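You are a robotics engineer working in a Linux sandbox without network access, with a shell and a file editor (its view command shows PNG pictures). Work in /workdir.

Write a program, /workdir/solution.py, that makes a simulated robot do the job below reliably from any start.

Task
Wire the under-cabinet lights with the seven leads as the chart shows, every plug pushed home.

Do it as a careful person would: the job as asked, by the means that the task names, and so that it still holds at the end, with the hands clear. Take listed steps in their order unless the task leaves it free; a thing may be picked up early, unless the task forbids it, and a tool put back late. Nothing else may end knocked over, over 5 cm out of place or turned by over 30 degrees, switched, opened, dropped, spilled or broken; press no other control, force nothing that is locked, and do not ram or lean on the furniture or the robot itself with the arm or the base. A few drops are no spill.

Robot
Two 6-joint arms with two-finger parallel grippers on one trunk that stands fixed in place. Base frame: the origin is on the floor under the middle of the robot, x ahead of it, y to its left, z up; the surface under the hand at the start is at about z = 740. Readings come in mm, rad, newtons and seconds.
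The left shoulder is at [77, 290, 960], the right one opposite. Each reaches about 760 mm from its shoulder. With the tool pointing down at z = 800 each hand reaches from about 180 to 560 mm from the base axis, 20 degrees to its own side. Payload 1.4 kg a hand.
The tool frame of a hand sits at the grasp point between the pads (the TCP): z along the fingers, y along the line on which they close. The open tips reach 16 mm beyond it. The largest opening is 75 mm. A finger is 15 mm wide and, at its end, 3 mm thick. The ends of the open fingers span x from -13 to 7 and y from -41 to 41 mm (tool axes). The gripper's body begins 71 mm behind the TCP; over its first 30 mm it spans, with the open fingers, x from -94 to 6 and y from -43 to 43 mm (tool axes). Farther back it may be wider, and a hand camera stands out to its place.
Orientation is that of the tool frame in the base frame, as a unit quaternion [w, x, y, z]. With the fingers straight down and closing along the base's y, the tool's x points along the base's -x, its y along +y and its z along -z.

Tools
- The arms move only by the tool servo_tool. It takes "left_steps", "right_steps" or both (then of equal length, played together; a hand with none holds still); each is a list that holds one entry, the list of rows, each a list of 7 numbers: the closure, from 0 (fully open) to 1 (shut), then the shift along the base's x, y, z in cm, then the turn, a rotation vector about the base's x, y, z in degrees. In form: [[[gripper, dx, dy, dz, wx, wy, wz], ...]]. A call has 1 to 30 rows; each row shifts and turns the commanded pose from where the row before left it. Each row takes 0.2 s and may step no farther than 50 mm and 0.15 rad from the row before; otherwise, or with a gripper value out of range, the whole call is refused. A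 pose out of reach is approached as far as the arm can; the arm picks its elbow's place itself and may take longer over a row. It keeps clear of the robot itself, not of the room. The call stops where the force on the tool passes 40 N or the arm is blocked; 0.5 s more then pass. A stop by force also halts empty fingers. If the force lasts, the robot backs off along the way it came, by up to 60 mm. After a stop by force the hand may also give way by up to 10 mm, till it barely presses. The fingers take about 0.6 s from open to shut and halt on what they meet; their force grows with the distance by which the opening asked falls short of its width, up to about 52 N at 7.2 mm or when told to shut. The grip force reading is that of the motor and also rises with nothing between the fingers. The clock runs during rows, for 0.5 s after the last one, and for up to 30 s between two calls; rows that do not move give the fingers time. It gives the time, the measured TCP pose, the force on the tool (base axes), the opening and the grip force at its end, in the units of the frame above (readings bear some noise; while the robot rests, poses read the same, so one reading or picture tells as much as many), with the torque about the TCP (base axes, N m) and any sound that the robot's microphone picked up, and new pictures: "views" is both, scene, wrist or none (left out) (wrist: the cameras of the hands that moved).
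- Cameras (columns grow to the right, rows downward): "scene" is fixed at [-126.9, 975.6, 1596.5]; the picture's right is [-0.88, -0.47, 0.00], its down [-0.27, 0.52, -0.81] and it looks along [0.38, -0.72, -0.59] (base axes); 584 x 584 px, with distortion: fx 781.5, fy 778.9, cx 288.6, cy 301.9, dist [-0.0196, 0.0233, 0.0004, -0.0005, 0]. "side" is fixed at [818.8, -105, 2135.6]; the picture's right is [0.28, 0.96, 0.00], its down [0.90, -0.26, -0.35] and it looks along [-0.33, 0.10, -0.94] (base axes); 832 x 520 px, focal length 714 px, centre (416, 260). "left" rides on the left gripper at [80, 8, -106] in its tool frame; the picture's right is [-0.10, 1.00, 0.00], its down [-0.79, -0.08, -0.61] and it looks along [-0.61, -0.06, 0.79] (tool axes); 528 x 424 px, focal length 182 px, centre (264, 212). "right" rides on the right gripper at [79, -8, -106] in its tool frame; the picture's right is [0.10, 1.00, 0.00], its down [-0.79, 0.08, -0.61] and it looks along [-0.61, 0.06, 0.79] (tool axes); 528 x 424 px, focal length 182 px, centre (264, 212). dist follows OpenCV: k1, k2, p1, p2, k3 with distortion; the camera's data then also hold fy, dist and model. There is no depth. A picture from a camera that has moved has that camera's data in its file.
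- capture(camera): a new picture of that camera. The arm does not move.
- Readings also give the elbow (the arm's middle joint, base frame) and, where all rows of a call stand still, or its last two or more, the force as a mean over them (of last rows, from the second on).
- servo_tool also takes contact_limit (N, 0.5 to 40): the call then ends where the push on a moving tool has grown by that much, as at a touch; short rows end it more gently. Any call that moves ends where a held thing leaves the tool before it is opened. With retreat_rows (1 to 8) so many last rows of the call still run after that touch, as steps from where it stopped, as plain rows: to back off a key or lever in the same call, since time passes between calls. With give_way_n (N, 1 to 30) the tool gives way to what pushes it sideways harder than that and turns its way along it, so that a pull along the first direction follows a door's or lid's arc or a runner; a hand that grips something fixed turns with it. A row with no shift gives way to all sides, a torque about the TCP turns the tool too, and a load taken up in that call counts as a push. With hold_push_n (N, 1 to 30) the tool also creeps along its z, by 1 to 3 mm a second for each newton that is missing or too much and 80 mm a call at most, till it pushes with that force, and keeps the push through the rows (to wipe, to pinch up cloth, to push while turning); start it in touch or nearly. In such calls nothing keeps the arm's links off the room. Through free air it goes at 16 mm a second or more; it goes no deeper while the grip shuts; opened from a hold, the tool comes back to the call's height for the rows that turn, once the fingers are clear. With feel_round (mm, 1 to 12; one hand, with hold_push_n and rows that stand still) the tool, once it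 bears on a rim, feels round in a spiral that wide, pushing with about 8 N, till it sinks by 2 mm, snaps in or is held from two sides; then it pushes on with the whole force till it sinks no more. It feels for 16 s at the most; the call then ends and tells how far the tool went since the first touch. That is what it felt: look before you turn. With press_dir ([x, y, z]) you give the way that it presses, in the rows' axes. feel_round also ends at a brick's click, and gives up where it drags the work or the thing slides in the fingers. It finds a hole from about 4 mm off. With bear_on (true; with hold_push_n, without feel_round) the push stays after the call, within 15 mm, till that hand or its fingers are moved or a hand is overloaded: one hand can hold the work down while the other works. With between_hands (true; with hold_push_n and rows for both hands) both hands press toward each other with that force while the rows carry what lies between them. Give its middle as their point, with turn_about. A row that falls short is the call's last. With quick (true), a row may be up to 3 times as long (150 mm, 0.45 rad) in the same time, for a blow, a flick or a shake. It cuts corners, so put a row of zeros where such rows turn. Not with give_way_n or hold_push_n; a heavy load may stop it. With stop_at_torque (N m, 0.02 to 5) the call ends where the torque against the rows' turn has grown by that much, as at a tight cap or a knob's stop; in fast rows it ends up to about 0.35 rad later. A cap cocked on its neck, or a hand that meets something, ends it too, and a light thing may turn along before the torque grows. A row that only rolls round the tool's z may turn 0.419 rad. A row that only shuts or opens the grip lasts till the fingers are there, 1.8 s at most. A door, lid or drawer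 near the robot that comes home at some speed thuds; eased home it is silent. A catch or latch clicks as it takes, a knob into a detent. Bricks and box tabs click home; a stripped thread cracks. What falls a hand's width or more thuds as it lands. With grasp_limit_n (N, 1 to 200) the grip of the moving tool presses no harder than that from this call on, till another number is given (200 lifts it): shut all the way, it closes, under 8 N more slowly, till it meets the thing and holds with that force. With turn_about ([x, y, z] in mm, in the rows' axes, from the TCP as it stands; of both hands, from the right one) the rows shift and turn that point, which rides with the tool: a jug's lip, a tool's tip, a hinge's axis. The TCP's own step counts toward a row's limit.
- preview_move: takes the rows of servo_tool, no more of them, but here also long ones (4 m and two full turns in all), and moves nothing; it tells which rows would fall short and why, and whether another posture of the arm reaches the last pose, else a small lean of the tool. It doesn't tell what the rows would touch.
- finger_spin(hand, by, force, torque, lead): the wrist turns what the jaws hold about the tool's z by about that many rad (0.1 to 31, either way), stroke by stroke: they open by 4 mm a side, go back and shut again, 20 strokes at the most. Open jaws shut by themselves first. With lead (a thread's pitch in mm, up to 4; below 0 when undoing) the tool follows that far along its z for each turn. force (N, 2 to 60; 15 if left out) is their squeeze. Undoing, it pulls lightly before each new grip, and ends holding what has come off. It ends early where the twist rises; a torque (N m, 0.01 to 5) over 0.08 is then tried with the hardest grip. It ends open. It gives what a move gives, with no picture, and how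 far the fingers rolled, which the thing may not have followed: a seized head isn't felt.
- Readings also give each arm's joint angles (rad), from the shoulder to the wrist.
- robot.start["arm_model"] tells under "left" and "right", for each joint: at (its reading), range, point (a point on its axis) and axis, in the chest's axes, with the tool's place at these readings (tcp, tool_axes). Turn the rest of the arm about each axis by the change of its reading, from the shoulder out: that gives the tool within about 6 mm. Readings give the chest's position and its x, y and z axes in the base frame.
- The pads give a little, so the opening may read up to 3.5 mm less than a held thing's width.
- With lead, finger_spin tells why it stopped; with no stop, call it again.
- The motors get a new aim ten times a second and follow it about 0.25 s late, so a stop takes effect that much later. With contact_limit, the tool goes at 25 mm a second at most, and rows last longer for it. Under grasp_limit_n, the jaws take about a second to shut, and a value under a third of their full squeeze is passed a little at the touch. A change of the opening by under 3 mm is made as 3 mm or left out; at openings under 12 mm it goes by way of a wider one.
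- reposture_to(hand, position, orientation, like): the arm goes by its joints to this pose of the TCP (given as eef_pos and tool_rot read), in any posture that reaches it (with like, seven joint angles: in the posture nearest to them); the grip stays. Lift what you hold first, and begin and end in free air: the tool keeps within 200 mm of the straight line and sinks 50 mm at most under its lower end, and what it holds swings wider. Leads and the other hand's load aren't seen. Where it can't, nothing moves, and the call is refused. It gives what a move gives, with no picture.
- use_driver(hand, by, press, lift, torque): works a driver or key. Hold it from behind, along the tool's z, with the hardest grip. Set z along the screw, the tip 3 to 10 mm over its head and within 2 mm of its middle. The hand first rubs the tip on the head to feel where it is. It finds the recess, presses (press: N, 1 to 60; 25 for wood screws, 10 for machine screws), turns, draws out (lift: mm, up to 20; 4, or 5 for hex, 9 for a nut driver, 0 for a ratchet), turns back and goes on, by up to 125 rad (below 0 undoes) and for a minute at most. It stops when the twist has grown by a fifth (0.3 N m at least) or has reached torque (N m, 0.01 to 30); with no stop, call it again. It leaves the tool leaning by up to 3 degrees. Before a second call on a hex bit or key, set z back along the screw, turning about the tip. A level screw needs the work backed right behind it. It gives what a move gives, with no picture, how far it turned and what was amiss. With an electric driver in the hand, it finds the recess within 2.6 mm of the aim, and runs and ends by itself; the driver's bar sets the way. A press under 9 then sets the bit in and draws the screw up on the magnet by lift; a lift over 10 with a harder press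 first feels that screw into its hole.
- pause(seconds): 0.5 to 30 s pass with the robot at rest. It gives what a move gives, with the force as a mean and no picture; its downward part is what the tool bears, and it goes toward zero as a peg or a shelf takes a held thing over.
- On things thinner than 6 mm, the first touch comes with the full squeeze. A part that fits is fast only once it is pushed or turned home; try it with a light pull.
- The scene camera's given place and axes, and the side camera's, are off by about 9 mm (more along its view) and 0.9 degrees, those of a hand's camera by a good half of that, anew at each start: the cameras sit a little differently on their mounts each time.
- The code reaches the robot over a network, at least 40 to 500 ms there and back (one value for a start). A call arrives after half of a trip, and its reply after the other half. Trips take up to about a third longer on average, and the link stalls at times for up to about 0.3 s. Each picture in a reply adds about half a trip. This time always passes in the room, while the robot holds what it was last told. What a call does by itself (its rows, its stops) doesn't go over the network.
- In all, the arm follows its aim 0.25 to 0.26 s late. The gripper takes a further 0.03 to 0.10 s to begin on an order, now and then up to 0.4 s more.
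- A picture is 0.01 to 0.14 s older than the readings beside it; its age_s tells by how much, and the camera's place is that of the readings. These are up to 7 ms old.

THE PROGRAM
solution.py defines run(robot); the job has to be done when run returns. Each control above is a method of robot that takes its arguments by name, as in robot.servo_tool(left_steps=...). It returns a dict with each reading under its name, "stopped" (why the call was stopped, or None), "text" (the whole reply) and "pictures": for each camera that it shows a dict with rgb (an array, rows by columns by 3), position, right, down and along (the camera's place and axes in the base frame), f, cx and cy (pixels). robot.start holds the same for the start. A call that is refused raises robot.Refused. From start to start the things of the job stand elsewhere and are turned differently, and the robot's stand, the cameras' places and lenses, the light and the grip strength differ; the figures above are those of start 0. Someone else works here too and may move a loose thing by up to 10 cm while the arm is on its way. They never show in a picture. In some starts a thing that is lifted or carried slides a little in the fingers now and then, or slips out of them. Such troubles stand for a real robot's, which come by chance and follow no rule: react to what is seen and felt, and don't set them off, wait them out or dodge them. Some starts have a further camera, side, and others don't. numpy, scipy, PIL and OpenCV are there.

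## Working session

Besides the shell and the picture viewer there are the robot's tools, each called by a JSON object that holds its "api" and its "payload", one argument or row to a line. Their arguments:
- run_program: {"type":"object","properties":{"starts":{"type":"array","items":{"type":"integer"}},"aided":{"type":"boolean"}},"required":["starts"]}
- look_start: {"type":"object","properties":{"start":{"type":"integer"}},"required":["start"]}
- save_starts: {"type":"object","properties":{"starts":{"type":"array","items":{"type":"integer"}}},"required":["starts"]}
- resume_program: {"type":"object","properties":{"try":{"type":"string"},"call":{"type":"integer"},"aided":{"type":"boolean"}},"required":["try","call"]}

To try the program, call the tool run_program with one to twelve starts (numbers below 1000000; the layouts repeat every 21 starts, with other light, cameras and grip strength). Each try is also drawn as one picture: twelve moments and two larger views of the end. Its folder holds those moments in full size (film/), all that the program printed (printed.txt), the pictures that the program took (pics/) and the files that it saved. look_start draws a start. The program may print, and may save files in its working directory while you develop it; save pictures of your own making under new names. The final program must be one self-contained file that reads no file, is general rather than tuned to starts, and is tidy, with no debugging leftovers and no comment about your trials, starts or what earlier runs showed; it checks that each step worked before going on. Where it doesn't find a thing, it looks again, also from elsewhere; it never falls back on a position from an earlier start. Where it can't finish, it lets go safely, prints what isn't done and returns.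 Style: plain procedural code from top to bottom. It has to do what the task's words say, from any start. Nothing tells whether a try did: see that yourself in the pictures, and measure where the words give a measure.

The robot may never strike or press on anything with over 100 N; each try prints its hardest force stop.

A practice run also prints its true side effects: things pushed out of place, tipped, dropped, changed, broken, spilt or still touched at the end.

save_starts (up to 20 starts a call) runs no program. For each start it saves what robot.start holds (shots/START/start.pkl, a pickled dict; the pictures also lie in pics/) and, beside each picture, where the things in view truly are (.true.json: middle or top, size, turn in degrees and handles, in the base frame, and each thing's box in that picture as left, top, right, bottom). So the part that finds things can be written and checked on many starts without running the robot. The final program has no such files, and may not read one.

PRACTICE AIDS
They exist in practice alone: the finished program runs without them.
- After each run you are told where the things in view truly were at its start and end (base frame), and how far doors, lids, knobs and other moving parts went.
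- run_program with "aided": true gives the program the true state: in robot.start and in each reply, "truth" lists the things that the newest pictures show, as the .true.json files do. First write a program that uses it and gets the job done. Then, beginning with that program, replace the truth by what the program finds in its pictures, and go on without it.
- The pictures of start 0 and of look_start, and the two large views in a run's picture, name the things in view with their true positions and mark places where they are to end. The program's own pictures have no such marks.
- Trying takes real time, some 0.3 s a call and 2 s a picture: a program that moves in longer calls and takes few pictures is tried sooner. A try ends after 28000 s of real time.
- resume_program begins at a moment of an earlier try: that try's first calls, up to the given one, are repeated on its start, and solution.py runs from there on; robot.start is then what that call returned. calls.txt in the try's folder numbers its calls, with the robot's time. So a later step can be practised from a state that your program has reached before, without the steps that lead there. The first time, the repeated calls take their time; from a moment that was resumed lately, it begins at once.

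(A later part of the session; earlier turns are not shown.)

View /workdir/v/a.png

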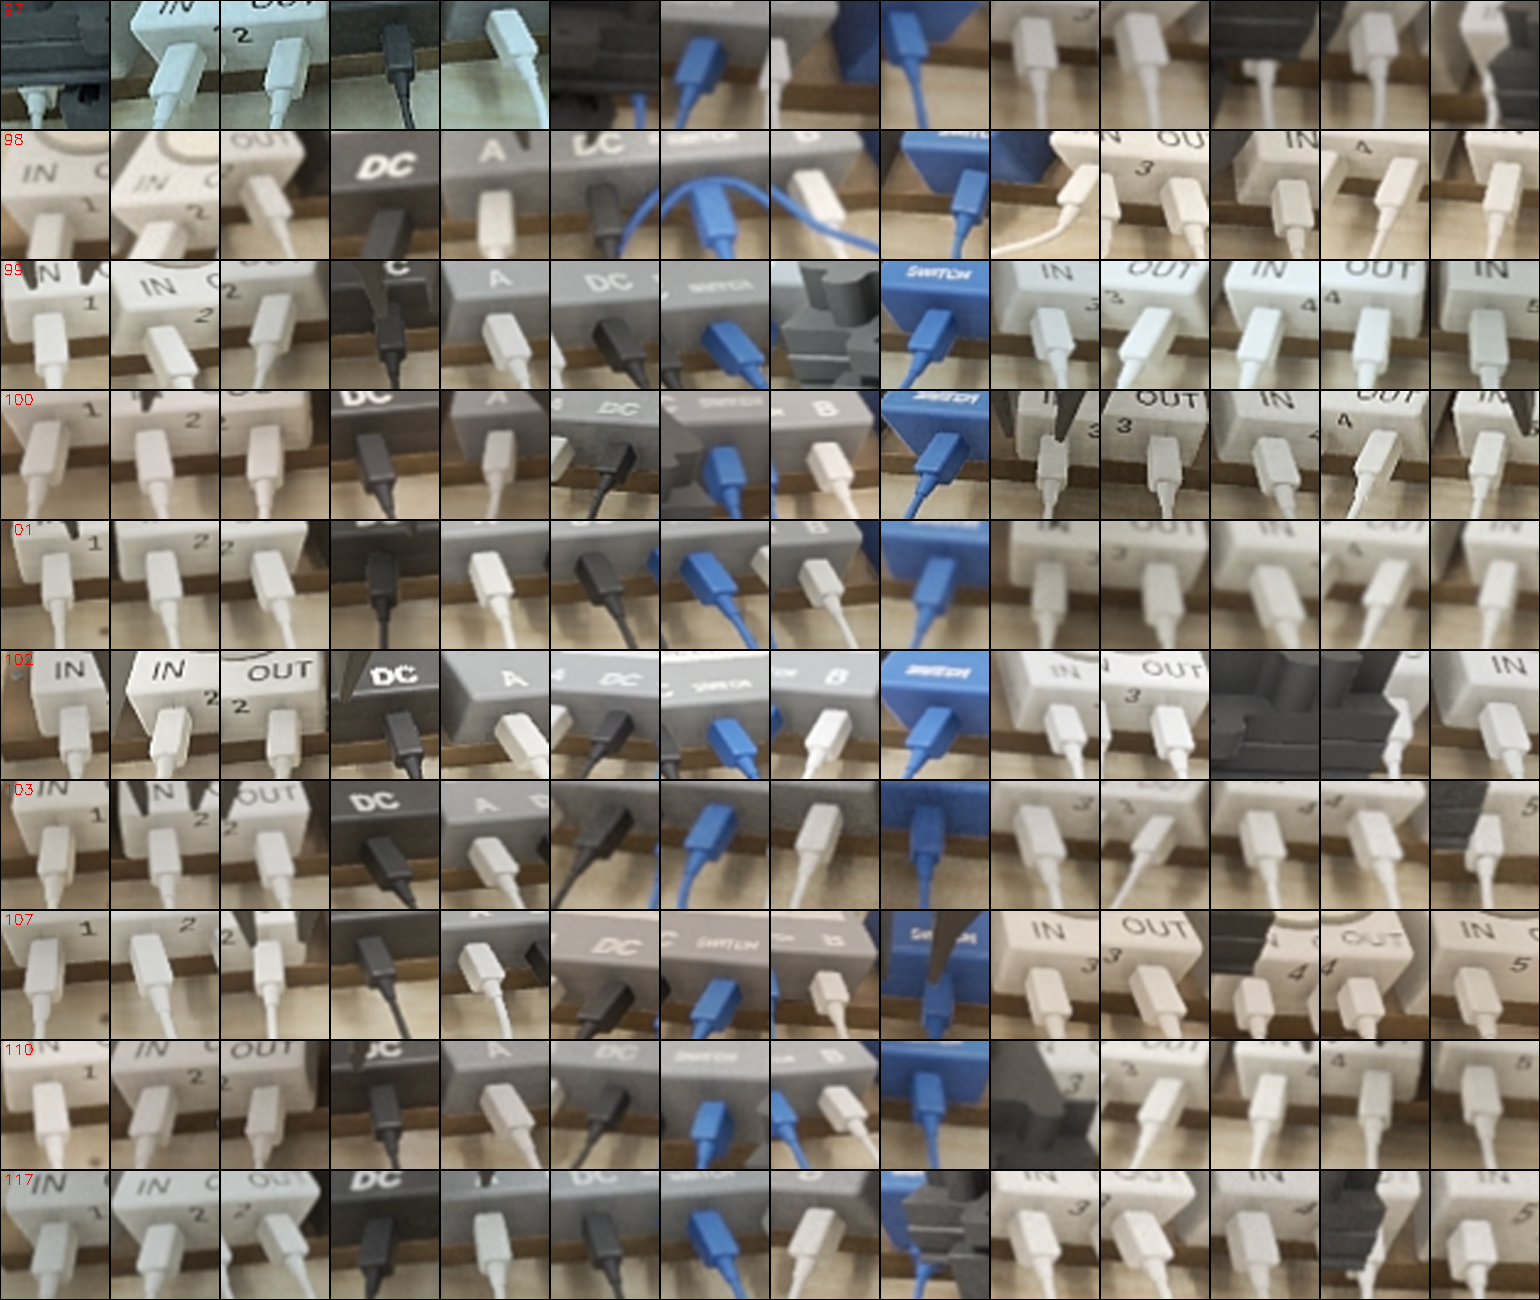

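```bash
cd /workdir; cat src/a_core.py src/c_motion.py
```

```text
"""Wires the under-cabinet lights as the chart shows.

All places are in the batten's frame, in mm: x = 0 on the faces that bear the sockets,
y = 0 at the middle of the hub, z = 0 on the table. Poses are 4 x 4 matrices.
"""
from collections import Counter

import cv2
import numpy as np
from scipy.spatial.transform import Rotation

HANDS = ("left", "right")
SIDE = {"left": 1.0, "right": -1.0}
ARM = {}

# The units on the batten: middle (y), half width, colour.
UNITS = [(354.9, 38.3, "light"), (258.0, 38.3, "light"), (152.1, 53.7, "driver"), (0.0, 83.0, "hub"),
         (-147.0, 33.4, "switch"), (-251.0, 38.3, "light"), (-347.8, 38.3, "light"), (-444.6, 38.3, "light")]
SOCKETS = {"1 IN": 374.9, "1 OUT": 334.9, "2 IN": 278.0, "2 OUT": 238.0, "driver DC": 152.1,
           "hub A": 60.0, "hub DC": 20.0, "hub SWITCH": -20.0, "hub B": -60.0, "touch switch": -147.0,
           "3 IN": -231.0, "3 OUT": -271.0, "4 IN": -327.8, "4 OUT": -367.8, "5 IN": -424.6, "5 OUT": -464.6}
SOCKET_Z = 41.0
# The chart: a lead's colour, its socket on the left and its socket on the right.
JOINS = [("white", "1 IN", "2 OUT"), ("white", "2 IN", "hub A"), ("black", "driver DC", "hub DC"),
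         ("blue", "hub SWITCH", "touch switch"), ("white", "hub B", "3 IN"), ("white", "3 OUT", "4 IN"),
         ("white", "4 OUT", "5 IN")]
TINT = {"light": (200, 198, 192), "hub": (135, 137, 140), "driver": (58, 56, 54), "switch": (50, 100, 175),
        "batten": (115, 85, 55), "table": (205, 190, 160), "label": (230, 230, 230),
        "steel": (160, 158, 150), "lens": (225, 222, 200)}
FOCAL = 181.8
CENTRE = np.array([263.5, 211.5])
CORNER = np.array([527, 423])
FINGER_END = 2.5


# ---------------------------------------------------------------- poses

def pose(place=(0, 0, 0), axes=None):
    matrix = np.eye(4)
    matrix[:3, 3] = place
    if axes is not None:
        matrix[:3, :3] = axes
    return matrix


def spin(vector):
    return cv2.Rodrigues(np.asarray(vector, float))[0]


def spin_of(axes):
    return Rotation.from_matrix(axes).as_rotvec()


def heading_axes(yaw, pitch=0.0, roll=0.0):
    """Axes whose x is turned by yaw and raised by pitch (degrees)."""
    return Rotation.from_euler("ZYX", [yaw, -pitch, roll], degrees=True).as_matrix()


def hand_pose(place, yaw, tilt):
    """Fingertips at this place, pointing down and leaning forward by tilt."""
    return pose(place, heading_axes(yaw, tilt) @ np.diag([-1.0, 1.0, -1.0]))


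def inverse(matrix):
    return pose(-matrix[:3, 3] @ matrix[:3, :3], matrix[:3, :3].T)


def carry_points(matrix, points):
    return np.asarray(points, float) @ matrix[:3, :3].T + matrix[:3, 3]


def nudged(matrix, step):
    """The pose shifted by step[:3] and turned by step[3:] about its own origin."""
    return pose(matrix[:3, 3] + step[:3], spin(step[3:]) @ matrix[:3, :3])


def offset(target, matrix):
    """The step that nudges a pose on to the target."""
    return np.r_[target[:3, 3] - matrix[:3, 3], spin_of(target[:3, :3] @ matrix[:3, :3].T)]


def yaw_of(vector):
    return np.degrees(np.arctan2(vector[1], vector[0]))


def wrap(degrees):
    return (degrees + 180.0) % 360.0 - 180.0


def unit(vectors):
    return vectors / (np.linalg.norm(vectors, axis=-1, keepdims=True) + 1e-9)


def cross_matrix(v):
    return np.array([[0, -v[2], v[1]], [v[2], 0, -v[0]], [-v[1], v[0], 0]])


# ---------------------------------------------------------------- the arms

JOINTS = [0, 1, 3, 4, 5, 6]
# What sets a true camera pose apart from the read one: the place of the arm's base (6), the camera's
# seat (6), the joints' zeros (6), their sag under load (4) and the play of the first joint (1).
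ERROR_MEAN = np.r_[-510, 0, -742, 0, -0.015, 0, np.zeros(12), np.radians([0.05, 0.03, 0.33, 0.85, -0.1])]
ERROR_SPREAD = np.r_[200, 200, 10, 0.008, 0.012, 0.02, [5] * 3, [0.007] * 3,
                     np.radians([0.7, 0.7, 0.7, 2, 2, 4]), np.radians([0.04, 0.06, 0.15, 0.4, 0.05])]
UNMODELLED = np.diag([0.7 ** 2] * 3 + [0.0025 ** 2] * 3)


def chain(hand, angles):
    """Joint axes, points on them and the tool's pose in the base frame."""
    model = ARM[hand]["model"]
    frame, axes, points = pose(ARM[hand]["chest"]), [], []
    for joint, angle in zip(JOINTS, angles):
        axis, point = unit(np.array(model["axis"][joint])), np.array(model["point"][joint])
        axes.append(frame[:3, :3] @ axis)
        points.append(carry_points(frame, point))
        turn = spin(axis * (angle - model["at"][joint]))
        frame = frame @ pose(point - turn @ point, turn)
    tool = pose(model["tcp"], Rotation.from_matrix(np.transpose(model["tool_axes"])).as_matrix())
    return np.array(axes), np.array(points), frame @ tool


def joints_for(hand, tool, angles=None):
    """Joint angles that come nearest to a pose in the base frame, and whether they reach it with some room to spare.
    The elbow stays well bent, since a stretched arm tends to swing."""
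    limits = np.array(ARM[hand]["model"]["range"])[JOINTS]
    low, high = limits[:, 0] + 0.04, limits[:, 1] - 0.04
    low[2], high[3] = 0.9, 1.35
    if angles is None:
        angles = [-SIDE[hand] * np.arctan2(tool[1, 3] - 300 * SIDE[hand], tool[0, 3] - 60), 0.6, 1.6, 0.6, 1.57, 0]
    angles = np.array(angles, float)
    scale = np.array([1, 1, 1, 70, 70, 70.0])
    for _ in range(25):
        axes, points, now = chain(hand, angles)
        miss = offset(tool, now) * scale
        slope = np.c_[np.cross(axes, now[:3, 3] - points), axes].T * scale[:, None]
        pull = slope.T @ miss
        slope[:, ((angles <= low) & (pull < 0)) | ((angles >= high) & (pull > 0))] = 0
        step = np.linalg.solve(slope.T @ slope + 4 * np.eye(6), slope.T @ miss)
        angles = np.clip(angles + step / max(1.0, 2 * np.abs(step).max()), low, high)
        if np.abs(step).max() < 3e-4:
            break
    return angles, np.linalg.norm(miss) < 0.3


def posture(hand, angles, tool, swing):
    """All that the error model needs to know of a posture."""
    axes, points, _ = chain(hand, angles)
    masses = [(1, 0.9, (points[1] + points[2]) / 2), (2, 1.0, (points[2] + points[3]) / 2),
              (3, 0.45, (points[3] + points[4]) / 2), (4, 0.4, points[5]), (5, 0.6, points[5] + 50 * tool[:3, 2])]
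    bend = np.c_[np.eye(6), np.zeros((6, 5))]
    for joint in range(1, 5):
        lever = sum(mass * (place - points[joint]) for link, mass, place in masses if link >= joint) / 1000
        bend[joint, 5 + joint] = 9.81 * (axes[joint][1] * lever[0] - axes[joint][0] * lever[1])
    bend[0, 10] = swing
    return {"axes": axes, "points": points, "bend": bend, "tool": tool}


def true_camera(hand, state):
    """The camera's pose in the batten's frame, and its slope with respect to the arm's errors."""
    errors = ARM[hand]["errors"]
    base = nudged(np.eye(4), errors[:6])
    frame = base
    for axis, point, angle in zip(state["axes"], state["points"], state["bend"] @ errors[12:]):
        turn = spin(axis * angle)
        frame = frame @ pose(point - turn @ point, turn)
    camera = frame @ state["tool"] @ ARM[hand]["mount"] @ nudged(np.eye(4), errors[6:12])
    axes, points = state["axes"] @ base[:3, :3].T, carry_points(base, state["points"])
    slope = np.zeros((6, len(errors)))
    slope[:, :6] = np.eye(6)
    slope[:3, 3:6] = -cross_matrix(camera[:3, 3] - base[:3, 3])
    slope[:3, 6:9] = slope[3:, 9:12] = camera[:3, :3]
    slope[:, 12:] = np.c_[np.cross(axes, camera[:3, 3] - points), axes].T @ state["bend"]
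    return camera, slope


def calibrate(hand):
    """Fits the arm's errors to the sightings of the batten so far; those that fit badly count less."""
    arm = ARM[hand]
    for _ in range(2 if len(arm["sightings"]) > 6 else 4):
        weight = np.diag(ERROR_SPREAD ** -2.0)
        pull = weight @ (ERROR_MEAN - arm["errors"])
        for state, seen, spread in arm["sightings"][:12] + arm["sightings"][12:][-50:]:
            camera, slope = true_camera(hand, state)
            miss, trust = offset(seen, camera), np.linalg.inv(spread + UNMODELLED)
            if len(arm["sightings"]) > 4:
                trust = trust / (1 + miss @ trust @ miss / 40)
            weight += slope.T @ trust @ slope
            pull += slope.T @ trust @ miss
        arm["doubt"] = np.linalg.inv(weight)
        arm["errors"] = arm["errors"] + arm["doubt"] @ pull


def camera_at(hand, state):
    """The modelled camera pose, set right by the latest sighting if that was near by."""
    camera = true_camera(hand, state)[0]
    near, rest = ARM[hand]["rest"]
    apart = offset(camera, near) / [90, 90, 90, 0.4, 0.4, 0.4]
    return camera @ nudged(np.eye(4), rest * np.exp(-apart @ apart))


def tips(hand):
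    """Where the fingertips truly are."""
    return camera_at(hand, ARM[hand]["state"]) @ ARM[hand]["tips"]


def reading_for(hand, target):
    """The tool pose that is read when the fingertips are at the target, its joint angles, and if it's in reach.
    If it isn't, they are those of the nearest pose that is."""
    arm = ARM[hand]
    base = nudged(np.eye(4), arm["errors"][:6])
    tool, angles = inverse(base) @ target @ inverse(arm["mount"] @ arm["tips"]), None
    for _ in range(3):
        angles, within = joints_for(hand, tool, angles)
        swing = np.sign(angles[0] - arm["angles"][0]) if abs(angles[0] - arm["angles"][0]) > 0.006 else arm["swing"]
        tool = tool @ inverse(camera_at(hand, posture(hand, angles, tool, swing)) @ arm["tips"]) @ target
    return tool if within else chain(hand, angles)[2], angles, within


def take_readings(reply):
    for hand in HANDS:
        arm = ARM[hand]
        w, x, y, z = reply[hand + "_tool_rot"]
        arm["tool"] = pose(reply[hand + "_eef_pos"], Rotation.from_quat([x, y, z, w]).as_matrix())
        angles = np.array(reply[hand + "_joint angles"])[JOINTS]
        if abs(angles[0] - arm.get("angles", angles)[0]) > 0.005:
            arm["swing"] = np.sign(angles[0] - arm["angles"][0])
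        arm["angles"] = angles
        arm["state"] = posture(hand, angles, arm["tool"], arm["swing"])
        arm["gap"] = reply[hand + "_finger_gap"]
        arm["snapped"] |= "snap" in reply.get("text", "").partition("heard")[2]


def set_up_arms(start):
    for hand in HANDS:
        ARM[hand] = {"model": start["arm_model"][hand], "chest": np.array(start["chest position"]), "swing": 0.0,
                     "errors": ERROR_MEAN.copy(), "doubt": np.diag(ERROR_SPREAD ** 2), "sightings": [],
                     "rest": (np.eye(4), np.zeros(6)), "closure": 0.0, "held": None, "snapped": False}
    take_readings(start)
    for hand in HANDS:
        arm, picture = ARM[hand], start["pictures"][hand]
        axes = Rotation.from_matrix(np.transpose([picture["right"], picture["down"], picture["along"]])).as_matrix()
        arm["mount"] = inverse(arm["tool"]) @ pose(picture["position"], axes)
        arm["tips"] = inverse(arm["mount"]) @ pose([7.4, 0, 13.5])
        arm["aim"] = arm["tool"]


# ---------------------------------------------------------------- moving and looking

CLEAR_HEIGHT = 75.0
MOST_LAG = 24.0


def play(robot, paths, pace=40.0, rest=0, pictures=False, **options):
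    """Runs the hands along their lists of base-frame poses, all in one call if it holds them.
    Pictures are taken once the hands have come to rest."""
    rows = {}
    for hand, path in paths.items():
        arm, rows[hand] = ARM[hand], []
        for aim in path:
            step = offset(aim, arm["aim"])
            count = int(np.ceil(max(np.linalg.norm(step[:3]) / pace, np.linalg.norm(step[3:]) / 0.13, 0.1)))
            rows[hand] += [[arm["closure"], *step[:3] / count / 10, *np.degrees(step[3:]) / count]] * count
            arm["aim"] = aim
    length = max(map(len, rows.values())) + rest + 4 * pictures
    for hand in rows:
        rows[hand] += [[ARM[hand]["closure"], 0, 0, 0, 0, 0, 0]] * (length - len(rows[hand]))
    for first in range(0, length, 30):
        steps = {hand + "_steps": [np.array(rows[hand][first:first + 30], float).tolist()] for hand in rows}
        if pictures and first + 30 >= length:
            steps["views"] = "wrist"
        reply = robot.servo_tool(**steps, **options)
        take_readings(reply)
        reply = dict(reply, stopped=reply["stopped"] or "out of reach" in reply["text"])
        if reply["stopped"]:
            take_readings(robot.pause(seconds=1.0))
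            for hand in rows:
                ARM[hand]["aim"] = ARM[hand]["tool"]
            break
    lag = max(np.linalg.norm(offset(ARM[hand]["aim"], ARM[hand]["tool"])[:3]) for hand in rows)
    return dict(reply, arrived=not reply["stopped"] and lag < MOST_LAG)


def move(robot, hand, *targets, **options):
    """Moves the fingertips through these poses."""
    return play(robot, {hand: [reading_for(hand, target)[0] for target in targets]}, **options)


def settle(robot, hand, target, within, tries=2):
    """Steers out what the joints' friction leaves of a move; gives the distance that remains."""
    arm = ARM[hand]
    for _ in range(tries):
        miss = offset(reading_for(hand, target)[0], arm["tool"])
        if np.linalg.norm(miss[:3]) < within and np.linalg.norm(miss[3:]) < 0.012:
            break
        if not play(robot, {hand: [nudged(arm["aim"], miss)]})["arrived"]:
            break
    return np.linalg.norm(offset(target, tips(hand))[:3])


def creep(robot, hand, targets, **options):
    """Goes on through poses that lie in a line, a call each. While no joint turns back, friction holds
    the hand behind its aim by much the same amount, which is learned on the way and added.
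    Gives up where something else holds the hand back."""
    arm, lags = ARM[hand], []
    for target in targets:
        lags.append(offset(arm["aim"], arm["tool"]))
        if np.linalg.norm((lags[-1] - lags[0])[:3]) > 7:
            return False
        if play(robot, {hand: [nudged(reading_for(hand, target)[0], np.mean(lags[-3:], 0))]}, **options)["stopped"]:
            return False
    return True


def set_gap(hand, gap):
    ARM[hand]["closure"] = float(np.clip(1 - gap / 75.0, 0, 1))


def view_from(robot, hand, reply=None):
    if reply is None or reply["stopped"] or hand not in (reply.get("pictures") or {}):
        play(robot, {hand: [ARM[hand]["aim"]]}, rest=1)
        reply = robot.capture(camera=hand)
    return new_view(hand, reply["pictures"][hand])


def look(robot, hand, reply, held=None):
    """The reply's view from this hand; it is taken again if the batten in it isn't where it should be.
    What a held plug covers is left out."""
    for source in (reply, None):
        view = view_from(robot, hand, source)
        if held is not None:
            corners = project(inverse(ARM[hand]["tips"]), carry_points(held, CORE * [1.4, 1.7, 1.7]))
            cv2.fillConvexPoly(view["clear"], cv2.convexHull(np.rint(corners).astype(np.int32)), 0)
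        place_view(view)
        if not view["doubtful"]:
            break
    return view


def from_base(hand, place):
    return carry_points(nudged(np.eye(4), ARM[hand]["errors"][:6]), place)


def shifted(matrix, x=0.0, y=0.0, z=0.0):
    return pose([x, y, z]) @ matrix


def yaw_and_tilt(hand, target):
    """The yaw of a fingertip pose, counted without a jump within the wrist's range, and its tilt."""
    straight = yaw_of(target[:3, 3] - from_base(hand, [60, 300 * SIDE[hand], 0]))
    yaw = straight + wrap(yaw_of(target[:3, 1]) - 90 - straight)
    return yaw, np.degrees(np.arctan2(target[:3, 2] @ heading_axes(yaw)[:, 0], -target[2, 2]))


def route(hand, target, height=CLEAR_HEIGHT):
    """Fingertip poses that lead up, across and down to the target."""
    now = tips(hand)
    first, last = (np.r_[matrix[:3, 3], yaw_and_tilt(hand, matrix)] for matrix in (now, target))
    if np.linalg.norm((last - first)[[0, 1, 3]]) < 25:
        return [target]
    first[2], last[2] = max(first[2], height), max(last[2], height)
    count = int(np.ceil(max(np.linalg.norm((last - first)[:3]) / 160, abs(last[3] - first[3]) / 45)))
    path = [hand_pose(stage[:3], *stage[3:]) for stage in np.linspace(first, last, count + 1)]
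    return path[int(now[2, 3] > height - 10):len(path) - int(target[2, 3] >= height)] + [target]


def travel(robot, targets, height=CLEAR_HEIGHT, **options):
    """Takes each of these hands to its target, over what lies on the table."""
    return play(robot, {hand: [reading_for(hand, stage)[0] for stage in route(hand, target, height)]
                        for hand, target in targets.items()}, **options)


def parking(hand):
    return hand_pose([*from_base(hand, [330, 430 * SIDE[hand], 0])[:2], 150], 0, 0)


def reachable(hand, target):
    """Whether the hand gets to this pose and to just above it, clear of the batten."""
    if np.linalg.norm(target[:2, 3] - from_base(hand, [60, 300 * SIDE[hand], 0])[:2]) > 650:
        return False
    camera = (target @ inverse(ARM[hand]["tips"]))[:3, 3]
    ends = [(-12, 15, 3), (0, 16, 0)], [(-98, 28, -78), (0, 42, -80)]
    outline = np.linspace(*ends, 12).reshape(-1, 3)
    gripper = carry_points(target, np.vstack([outline, outline * [1, -1, 1]]))
    if (camera[0] > -70 and camera[2] < 95) or camera[2] < 42 or np.any((gripper[:, 0] > -1) & (gripper[:, 2] < 64)):
        return False
    return reading_for(hand, target)[2] and reading_for(hand, shifted(target, z=35))[2]
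```

```bash
cd /workdir; cat src/d_leads.py
```

```text
# ---------------------------------------------------------------- the leads, as seen from several places

COLOURS = ("white", "blue", "black")
TABLE_EDGE = -300.0
TABLE_ENDS = (-740.0, 630.0)
CELL = 1.5
GRID_ORIGIN = np.array([-375.0, -690.0])
GRID_SHAPE = (252, 860)
LEVELS = np.array([2.0, 6, 10, 14, 18, 23, 28, 33, 38, 43, 50, 58, 67])
PIXELS = np.stack(np.meshgrid(np.arange(CORNER[0] + 1.0), np.arange(CORNER[1] + 1.0)), -1)


def ramp(values, low, high):
    return np.clip((values - low) / (high - low), 0, 1)


def grown(values, size):
    return cv2.dilate(values, cv2.getStructuringElement(cv2.MORPH_ELLIPSE, (size, size)))


def above_surroundings(values, usable, span):
    """How far values lie above the median of the usable pixels round them."""
    weight = usable[::2, ::2].astype(np.float32)
    values = values - np.median(values[usable] if usable.any() else values)
    small = values[::2, ::2]
    trend = blur(np.clip(small, -span / 3, span / 3) * weight, 8) / (blur(weight, 8) + 1e-3)
    coded = np.clip(128 + 127 / span * np.where(weight > 0, small, trend), 0, 255).astype(np.uint8)
    level = (blur(cv2.medianBlur(coded, 25), 1.5) - 127.5) * span / 127
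    return values - cv2.resize(level, values.shape[::-1])


def colour_maps(view):
    """How much each pixel looks like a white, blue and black lead, and which have the table or the floor behind them."""
    ground = on_level(view["camera"], PIXELS, 0.0)
    near = (view["clear"] > 0) & (np.linalg.norm(ground - view["camera"][:3, 3], axis=2) < 700)
    near &= (ground[..., 1] > TABLE_ENDS[0]) & (ground[..., 1] < TABLE_ENDS[1])
    table = near & (ground[..., 0] > TABLE_EDGE + 2.5) & (ground[..., 0] < -1)
    floor = near & (ground[..., 0] < TABLE_EDGE - 2.5)
    logs = np.log(view["image"] + 4)
    cool, bright = logs[..., 2] - 0.5 * logs[..., 0] - 0.5 * logs[..., 1], logs.mean(2)
    ridge = cv2.morphologyEx(bright, cv2.MORPH_TOPHAT, np.ones((7, 7), np.uint8))
    pale = ramp(ridge, 0.12, 0.3) * ramp(bright, 4.8, 5.05)
    dusky = ramp(cv2.morphologyEx(bright, cv2.MORPH_BLACKHAT, np.ones((7, 7), np.uint8)), 0.25, 0.6)
    cool, bright = above_surroundings(cool, table, 0.4), above_surroundings(bright, table, 1.0)
    blue = ramp(cool - 0.15 * floor, 0.3, 0.55)
    black = np.maximum(ramp(-bright, 0.5, 0.8), ramp(-bright, 0.15, 0.35) * ramp(cool, 0.03, 0.08))
    black = np.where(floor, 0.15 + 0.85 * dusky, black) * (1 - grown(blue, 5))
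    other = np.maximum(grown(blue, 7), grown(black * table, 3))
    white = np.where(floor, pale, ramp(cool, 0.025, 0.11)) * (1 - other)
    return np.dstack([white + 0.3 * other, blue + 0.3 * black, black + 0.3 * blue]).astype(np.float32), table | floor


def cells_of(points):
    """Places on the table as pixels of the grid."""
    return ((np.asarray(points)[..., :2] - GRID_ORIGIN) / CELL)[..., ::-1]


def lead_volume(views):
    """For each level, cell and colour: how well the views agree on a lead there."""
    total = np.zeros((len(LEVELS), *GRID_SHAPE, 4), np.float32)
    lens = np.array([[FOCAL, 0, CENTRE[0]], [0, FOCAL, CENTRE[1]], [0, 0, 1]])
    for view in views:
        camera, (maps, usable) = view["camera"], colour_maps(view)
        ray = rays(camera, PIXELS)
        depth = camera[2, 3] / np.maximum(-ray[..., 2], 0.01)
        sharpness = np.minimum(1, (230 / depth) ** 2) * ramp(-unit(ray)[..., 2], 0.45, 0.8)
        weight = (sharpness * usable).astype(np.float32)
        layers = np.dstack([np.log(maps + 0.2) * weight[..., None], weight])
        first, last = np.clip((camera[1, 3] + np.array([-420, 420]) - GRID_ORIGIN[1]) / CELL, 0, GRID_SHAPE[1]).astype(int)
        for level, height in zip(total, LEVELS):
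            plane = np.c_[[0, CELL, 0], [CELL, 0, 0], np.r_[GRID_ORIGIN + [0, first * CELL], height] - camera[:3, 3]]
            mapping, size = lens @ camera[:3, :3].T @ plane, (last - first, GRID_SHAPE[0])
            level[:, first:last] += cv2.warpPerspective(layers, mapping, size, flags=cv2.INTER_LINEAR | cv2.WARP_INVERSE_MAP)
    unseen = 0.15
    for level in total:
        level[..., :3] = np.exp((level[..., :3] + unseen * np.log(0.4)) / (level[..., 3:] + unseen)) - 0.2
    return total[..., :3]


# ---------------------------------------------------------------- plugs
# A plug's pose lies at the middle of its body, with x toward the pin.

BODY = np.array([12.0, 7.0, 7.0])
CORE = np.array([(x, y, z) for x in (-1, 1) for y in (-1, 1) for z in (-1, 1)]) * (BODY - 2)
PIN_END = {"white": 22.0, "blue": 26.0, "black": 22.0}
TAIL = np.array([-24.0, 0, 0])
SEATED_X = -14.3
LYING = np.diag(np.r_[3, 3, 0.7, 0.04, 0.04, 0.15] ** 2)


def plug_candidates(volume, colour, count):
    """The places and headings that look most like a lying plug of this colour."""
    top = volume[2:4, ..., COLOURS.index(colour)].mean(0)
    low = volume[:3, ..., COLOURS.index(colour)].max(0)
    across, along = np.meshgrid(*[np.arange(-24, 25) * CELL] * 2)
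    headings, scores, tails = np.arange(0, 180, 10), [], []
    for heading in np.radians(headings):
        x, y = along * np.cos(heading) + across * np.sin(heading), np.abs(across * np.cos(heading) - along * np.sin(heading))
        body = ramp(-np.abs(x), -12, -10) * ramp(-y, -6.5, -5)
        outside = np.maximum(ramp(y, 8, 10), ramp(np.abs(x), 13, 15) * ramp(y, 4, 6))
        rim = ramp(-np.abs(x), -21, -19) * ramp(-y, -14, -12) * outside
        tail = -np.sign(x) * ramp(np.abs(x), 16, 25) * ramp(-np.abs(x), -36, -32) * ramp(-y, -3.5, -1.5)
        scores.append(cv2.filter2D(top, -1, body / body.sum() - 0.8 * rim / rim.sum()))
        tails.append(2 * tail / np.abs(tail).sum())
    best, found = np.max(scores, 0), []
    padded = np.pad(low, 24)
    while len(found) < count and best.max() > 0.22:
        row, column = np.unravel_index(np.argmax(best), best.shape)
        turn = np.argmax([score[row, column] for score in scores])
        tail = np.sum(tails[turn] * padded[row:row + 49, column:column + 49])
        place = np.r_[GRID_ORIGIN + CELL * np.array([row, column]), BODY[2]]
        found.append({"colour": colour, "pose": pose(place, heading_axes(headings[turn] + 180 * (tail < 0))),
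                      "score": best.max(), "tail": abs(tail), "socket": None})
        cv2.ellipse(best, (int(column), int(row)), (14, 8), 90 - int(headings[turn]), 0, 360, 0, -1)
    return found


def plug_outline(camera, plug, colour):
    """Points on the outline of the plug's body, and the outward image normals there."""
    corners = carry_points(plug, CORE)
    pixels = project(camera, corners)
    scale = FOCAL / max((plug[:3, 3] - camera[:3, 3]) @ camera[:3, 2], 1.0)
    hull = cv2.convexHull(pixels.astype(np.float32), returnPoints=False)[:, 0]
    points, normals = [np.zeros((0, 3))], [np.zeros((0, 2))]
    for first, last in zip(hull, np.roll(hull, 1)):
        run = pixels[last] - pixels[first]
        count = min(int(np.linalg.norm(run) / 1.5), 14)
        normal = unit(run @ [[0, 1], [-1, 0]])
        normal *= np.sign(normal @ (pixels[first] - pixels.mean(0)))
        outward = camera[:3, :3] @ unit(np.r_[normal, -normal @ (pixels[first] - CENTRE) / FOCAL])
        parts = (np.arange(count)[:, None] + 0.5) / max(count, 1)
        points.append(corners[first] + parts * (corners[last] - corners[first]) + 2 * outward)
        normals.append(np.tile(normal, (count, 1)))
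    points, normals = np.vstack(points), np.vstack(normals)
    ends = np.r_[np.arange(-32, -11, 2), np.arange(12, PIN_END[colour] + 1, 2)]
    apart = project(camera, points)[:, None] - project(camera, carry_points(plug, np.outer(ends, [1, 0, 0])))
    keep = (np.linalg.norm(apart, axis=2) > np.where((ends > -20) & (ends < 0), 3.8, 2.8) * scale + 1).all(1)
    return points[keep], normals[keep]


def match_plug(view, plug, colour, reach):
    """Outline points, their image normals, and where along these the picture has the edge; and how many were tried."""
    points, normals = plug_outline(view["camera"], plug, colour)
    pixels = project(view["camera"], points)
    keep = in_sight(view, pixels + normals) if len(points) else np.zeros(0, bool)
    points, normals, pixels = points[keep], normals[keep], pixels[keep]
    steps = np.arange(-reach - 1, reach + 1.01, 0.5)
    colours = sample(view["image"], pixels[:, None] + steps[:, None] * normals[:, None], cv2.INTER_CUBIC)
    if colour == "white":
        profiles = np.log(np.maximum(colours, 0) + 10) @ [-0.5, -0.5, 1] / 0.012
    else:
        profiles = -colours[..., 0] / 8
    index, height = peaks(profiles[:, :-2] - profiles[:, 2:])
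    found = np.sum(normals * pixels, 1) + steps[1] + 0.5 * index
    return points[height > 1], normals[height > 1], found[height > 1], len(points)


def fit_plug(views, guess, spread, colour, reaches=(3, 2, 2)):
    """The plug's pose that best fits its outline in these views and the guess, and the share that matched."""
    plug, trust = guess, np.linalg.inv(spread)
    for reach in reaches:
        matches = [(view["camera"], *match_plug(view, plug, colour, reach)) for view in views]
        for scale in (0.6 * reach, 0.35 * reach):
            weight, pull, matched = trust.copy(), trust @ offset(guess, plug), 0
            for camera, points, normals, found, _ in matches:
                miss = found - np.sum(project(camera, points) * normals, 1)
                slope = pixel_slope(camera, points, normals)
                slope = np.c_[slope, np.cross(points - plug[:3, 3], slope)]
                weights = 1 / (1 + (miss / scale) ** 2) ** 2 / 0.6 ** 2
                weight += slope.T * weights @ slope
                pull += slope.T * weights @ miss
                matched += np.sum(np.abs(miss) < 0.8)
            before, plug = plug, nudged(plug, np.linalg.solve(weight, pull))
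            matches = [(camera, carry_points(plug @ inverse(before), points), *rest) for camera, points, *rest in matches]
    return plug, matched / (3 + sum(match[-1] for match in matches))


def views_of(views, place, count=5):
    """The nearest views that show this place."""
    seen = [view for view in views if in_sight(view, project(view["camera"], place[None]))[0]]
    return sorted(seen, key=lambda view: np.linalg.norm(view["camera"][:3, 3] - place))[:count]


def find_plugs(views, volume, colour, count, others):
    """The loose plugs of one colour, which can't lie where the others do. One that doesn't fit well lying flat
    may stand on its pin, its tail lifted by the cable."""
    found = []
    for plug in plug_candidates(volume, colour, count + 3) if count else ():
        guess, near = plug["pose"], views_of(views, plug["pose"][:3, 3])
        plug["pose"], share = fit_plug(near, guess, LYING, colour)
        for turn in (0, 180) if share < 0.65 else ():
            standing, better = fit_plug(near, shifted(guess, z=6) @ pose(axes=heading_axes(turn, -30)), LYING, colour)
            if better - 0.1 > max(share + 0.1, 0.45):
                plug["pose"], plug["tail"], share = standing, 1.0, better - 0.1
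        plug["score"] += 0.7 * share
        apart = [np.linalg.norm((plug["pose"] - other["pose"])[:3, 3]) for other in others + found]
        if plug["score"] > 0.62 and min(apart, default=np.inf) > 11:
            found.append(plug)
    return sorted(found, key=lambda plug: -plug["score"])[:count]


# ---------------------------------------------------------------- cables

CABLE_LENGTH = {"white": 329.0, "blue": 346.0, "black": 346.0}
UNTRACED = 110.0
STRIDE = 6.0
BENDS = np.radians([-34, -22, -13, -6, 0, 6, 13, 22, 34])


def first_of_each(keys, most=1):
    """The indices of the first few entries for each key, in their order."""
    order = np.argsort(keys, kind="stable")
    starts = np.flatnonzero(np.r_[True, np.diff(keys[order]) != 0])
    rank = np.arange(len(keys)) - np.repeat(starts, np.diff(np.r_[starts, len(keys)]))
    return np.sort(order[rank < most])


def search_cable(costs, start, count):
    """Follows a cable from a plug's tail, many ways at once. For each stride: the points reached, the cheapest
    first, and for each of them the index of the point before, the heading, the cost and the length so far."""
    place, axis = carry_points(start, TAIL)[None, :2], start[:3, 0]
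    level = np.argmin(np.abs(LEVELS - carry_points(start, TAIL)[2]))[None]
    heading, bend, cost, length = np.array([np.arctan2(-axis[1], -axis[0])]), np.zeros(1), np.zeros(1), np.zeros(1)
    trail = [(np.c_[place, LEVELS[level]], [0], heading, cost, length)]
    for _ in range(count):
        parent, turn, climb = (part.ravel() for part in np.meshgrid(np.arange(len(cost)), BENDS, (-1, 0, 1), indexing="ij"))
        before, level = level[parent], np.clip(level[parent] + climb, 0, len(LEVELS) - 1)
        heading = heading[parent] + turn
        stride = STRIDE * np.c_[np.cos(heading), np.sin(heading)]
        place = place[parent] + stride
        cost = cost[parent] + (turn / 0.36) ** 2 + ((turn - bend[parent]) / 0.24) ** 2 + 0.3 * np.abs(climb)
        for at, height in ((place - stride / 2, np.minimum(before, level)), (place, level)):
            cell = np.clip(np.rint((at - GRID_ORIGIN) / CELL).astype(int), 0, np.array(GRID_SHAPE) - 1)
            cost += costs[height, cell[:, 0], cell[:, 1]] / 2
        keep = np.flatnonzero(cost < cost.min() + 22)
        keep = keep[np.argsort(cost[keep])]
        spot = np.floor(place[keep] / 3) @ [1, 1000]
        keep = keep[first_of_each((spot * 40 + np.floor(heading[keep] % (2 * np.pi) / 0.2)) * 16 + level[keep])]
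        keep = keep[first_of_each(np.floor(place[keep] / 9) @ [1, 1000], 14)][:500]
        length = length[parent[keep]] + np.hypot(STRIDE, 0.7 * (LEVELS[level[keep]] - LEVELS[before[keep]]))
        place, level, heading, bend, cost = place[keep], level[keep], heading[keep], turn[keep], cost[keep]
        trail.append((np.c_[place, LEVELS[level]], parent[keep], heading, cost, length))
    return trail


def path_to(trail, index):
    """The way that leads to this point of the trail's last stride."""
    path = []
    for points, parents, *_ in reversed(trail):
        path.append(points[index])
        index = parents[index]
    return np.array(path[::-1])


def follow_cable(costs, whole, start, ends):
    """The cost and path of the best way for a cable of this length from one plug to each of the ends."""
    trail, ways = search_cable(costs, start, int(1.1 * whole / STRIDE) - 1), []
    for end in ends:
        best = (np.inf, 0, 0)
        for step in range(int(0.7 * whole / STRIDE) + 1, len(trail)):
            points, _, heading, cost, length = trail[step]
            along, across, up = ((points - carry_points(end, TAIL)) @ end[:3, :3]).T
            askew = wrap(np.degrees(heading) - yaw_of(end[:3, 0]))
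            total = cost + (np.maximum(np.abs(along) - 3, 0) ** 2 + across ** 2) / 8 + (up / 6) ** 2 + (askew / 20) ** 2
            total += np.minimum(((length - along - whole) / 9) ** 2, 40)
            best = min(best, (total.min(), step, np.argmin(total)))
        ways.append((best[0], path_to(trail[:best[1] + 1], best[2])))
    return ways


def cable_costs(volume, colour):
    """What it costs to lead a cable of this colour through each cell."""
    likeness = np.clip(volume[..., COLOURS.index(colour)], 0, 0.75)
    return np.log(0.85 / (0.1 + likeness)) + 0.004 * LEVELS[:, None, None].astype(np.float32)


def best_pairs(costs, left):
    """The pairing of these ends that costs least, and its cost; one may be left over."""
    if len(left) < 2:
        return 0.0, []
    options = [best_pairs(costs, left[1:])] if len(left) % 2 else []
    for other in left[1:]:
        cost, pairs = best_pairs(costs, [end for end in left[1:] if end != other])
        options.append((cost + costs[left[0], other], [(left[0], other)] + pairs))
    return min(options)


def span(plug, other):
    """The distance between the tails of two plugs at these poses."""
    return np.linalg.norm(carry_points(plug, TAIL) - carry_points(other, TAIL))


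def closeness(plug, other):
    return np.exp(-np.sum((plug["pose"][:3, 3] - other["pose"][:3, 3]) ** 2) / 25 ** 2)


def pair_up(costs, colour, plugs, earlier):
    """Sorts plugs into leads by the cables between them, leaning a little to the pairs that were seen earlier."""
    ends = [(index, plug["pose"], 0.0) for index, plug in enumerate(plugs)]
    ends += [(index, plug["pose"] @ pose(axes=heading_axes(180)), 5 + 60 * plug["tail"])
             for index, plug in enumerate(plugs) if plug["tail"] < 0.25]
    traced = {}
    for first, start, doubt in ends:
        ways = follow_cable(costs, CABLE_LENGTH[colour], start, [end[1] for end in ends])
        for (second, end, more), (cost, path) in zip(ends, ways):
            if cost + doubt + more < traced.get(frozenset((first, second)), [UNTRACED])[0]:
                traced[frozenset((first, second))] = (cost + doubt + more, path, {first: start, second: end})
    table = np.zeros((len(plugs), len(plugs)))
    for (first, second), _ in np.ndenumerate(table):
        one, other = plugs[first], plugs[second]
        apart = span(one["pose"], other["pose"])
        table[first, second] = traced.get(frozenset((first, second)), [UNTRACED + apart / 30])[0]
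        table[first, second] += 500 * (apart > CABLE_LENGTH[colour] + 10 or bool(one["socket"] and other["socket"]))
        table[first, second] -= 20 * sum(closeness(one, lead["plugs"][way]) * closeness(other, lead["plugs"][1 - way])
                                         for lead in earlier if lead["colour"] == colour for way in (0, 1))
    total, pairs = best_pairs(table, list(range(len(plugs))))
    leads = []
    for pair in pairs:
        cost, path, poses = traced.get(frozenset(pair), (UNTRACED, None, {}))
        for index in poses:
            plugs[index]["pose"] = poses[index]
        barred = table.copy()
        barred[pair] += 1000
        leads.append({"colour": colour, "plugs": [plugs[index] for index in pair], "path": path, "cost": cost,
                      "margin": best_pairs(barred, list(range(len(plugs))))[0] - total})
    return leads


def seated_plug(socket):
    return {"colour": TAKEN[socket], "pose": pose([SEATED_X, SOCKETS[socket], SOCKET_Z]), "socket": socket, "tail": 1.0}


def still_seated(volume, socket):
    """Whether a plug's tail shows before this socket."""
    tail = np.array([[(x, SOCKETS[socket] + aside) for x in range(-46, -29, 2)] for aside in (-1.5, 0, 1.5)])
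    levels = volume[np.abs(LEVELS - SOCKET_Z) < 4][..., COLOURS.index(TAKEN[socket])]
    return max(sample(level.copy(), cells_of(tail)).mean(1).max() for level in levels) > 0.1


def standing_out(views, socket):
    """By how much the plug in this socket is short of home, going by the front edge of its top face."""
    ways, steps = np.arange(-2, 12.1, 0.25), []
    edge = np.stack(np.broadcast_arrays(-0.7 - ways[:, None], SOCKETS[socket] + np.array([-4, -2.5, -1, 1, 2.5, 4]),
                                        SOCKET_Z + 6.5), -1)
    for view in views_of(views, np.array([-10, SOCKETS[socket], SOCKET_Z])):
        before, after = (sample(view["image"], project(view["camera"], edge + [way, 0, 0]), cv2.INTER_CUBIC).mean(1)
                         for way in (-0.8, 0.8))
        steps.append(np.linalg.norm(np.log((np.maximum(after, 0) + 10) / (np.maximum(before, 0) + 10)), axis=1))
    return ways[np.argmax(np.median(steps, 0))] if steps else 0.0


def read_scene(views, earlier):
    """The plugs and leads that these views show, and the plugs that are short of home.
    A socket that has lost its plug counts as free again."""
    volume = lead_volume(views)
    for socket in [socket for socket in TAKEN if not still_seated(volume, socket)]:
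        del TAKEN[socket]
    ways = {socket: standing_out(views, socket) for socket in TAKEN}
    scene = {"plugs": [], "leads": [], "complete": {}, "volume": volume,
             "short": {socket: way for socket, way in ways.items() if way > 2}}
    for colour in COLOURS:
        costs, joins = cable_costs(volume, colour), [join[1:] for join in JOINS if join[0] == colour]
        empty = sum(socket not in TAKEN for join in joins for socket in join)
        plugs = find_plugs(views, volume, colour, empty, scene["plugs"])
        scene["complete"][colour] = len(plugs) == empty
        for join in joins:
            seated = [seated_plug(socket) for socket in join if socket in TAKEN]
            if len(seated) == 2:
                cost, path = follow_cable(costs, CABLE_LENGTH[colour], seated[0]["pose"], [seated[1]["pose"]])[0]
                scene["leads"].append({"colour": colour, "plugs": seated, "path": path if cost < UNTRACED else None,
                                       "cost": cost, "margin": np.inf})
                scene["plugs"] += seated
            else:
                plugs += seated
        scene["leads"] += pair_up(costs, colour, plugs, earlier)
        scene["plugs"] += plugs
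    return scene
```

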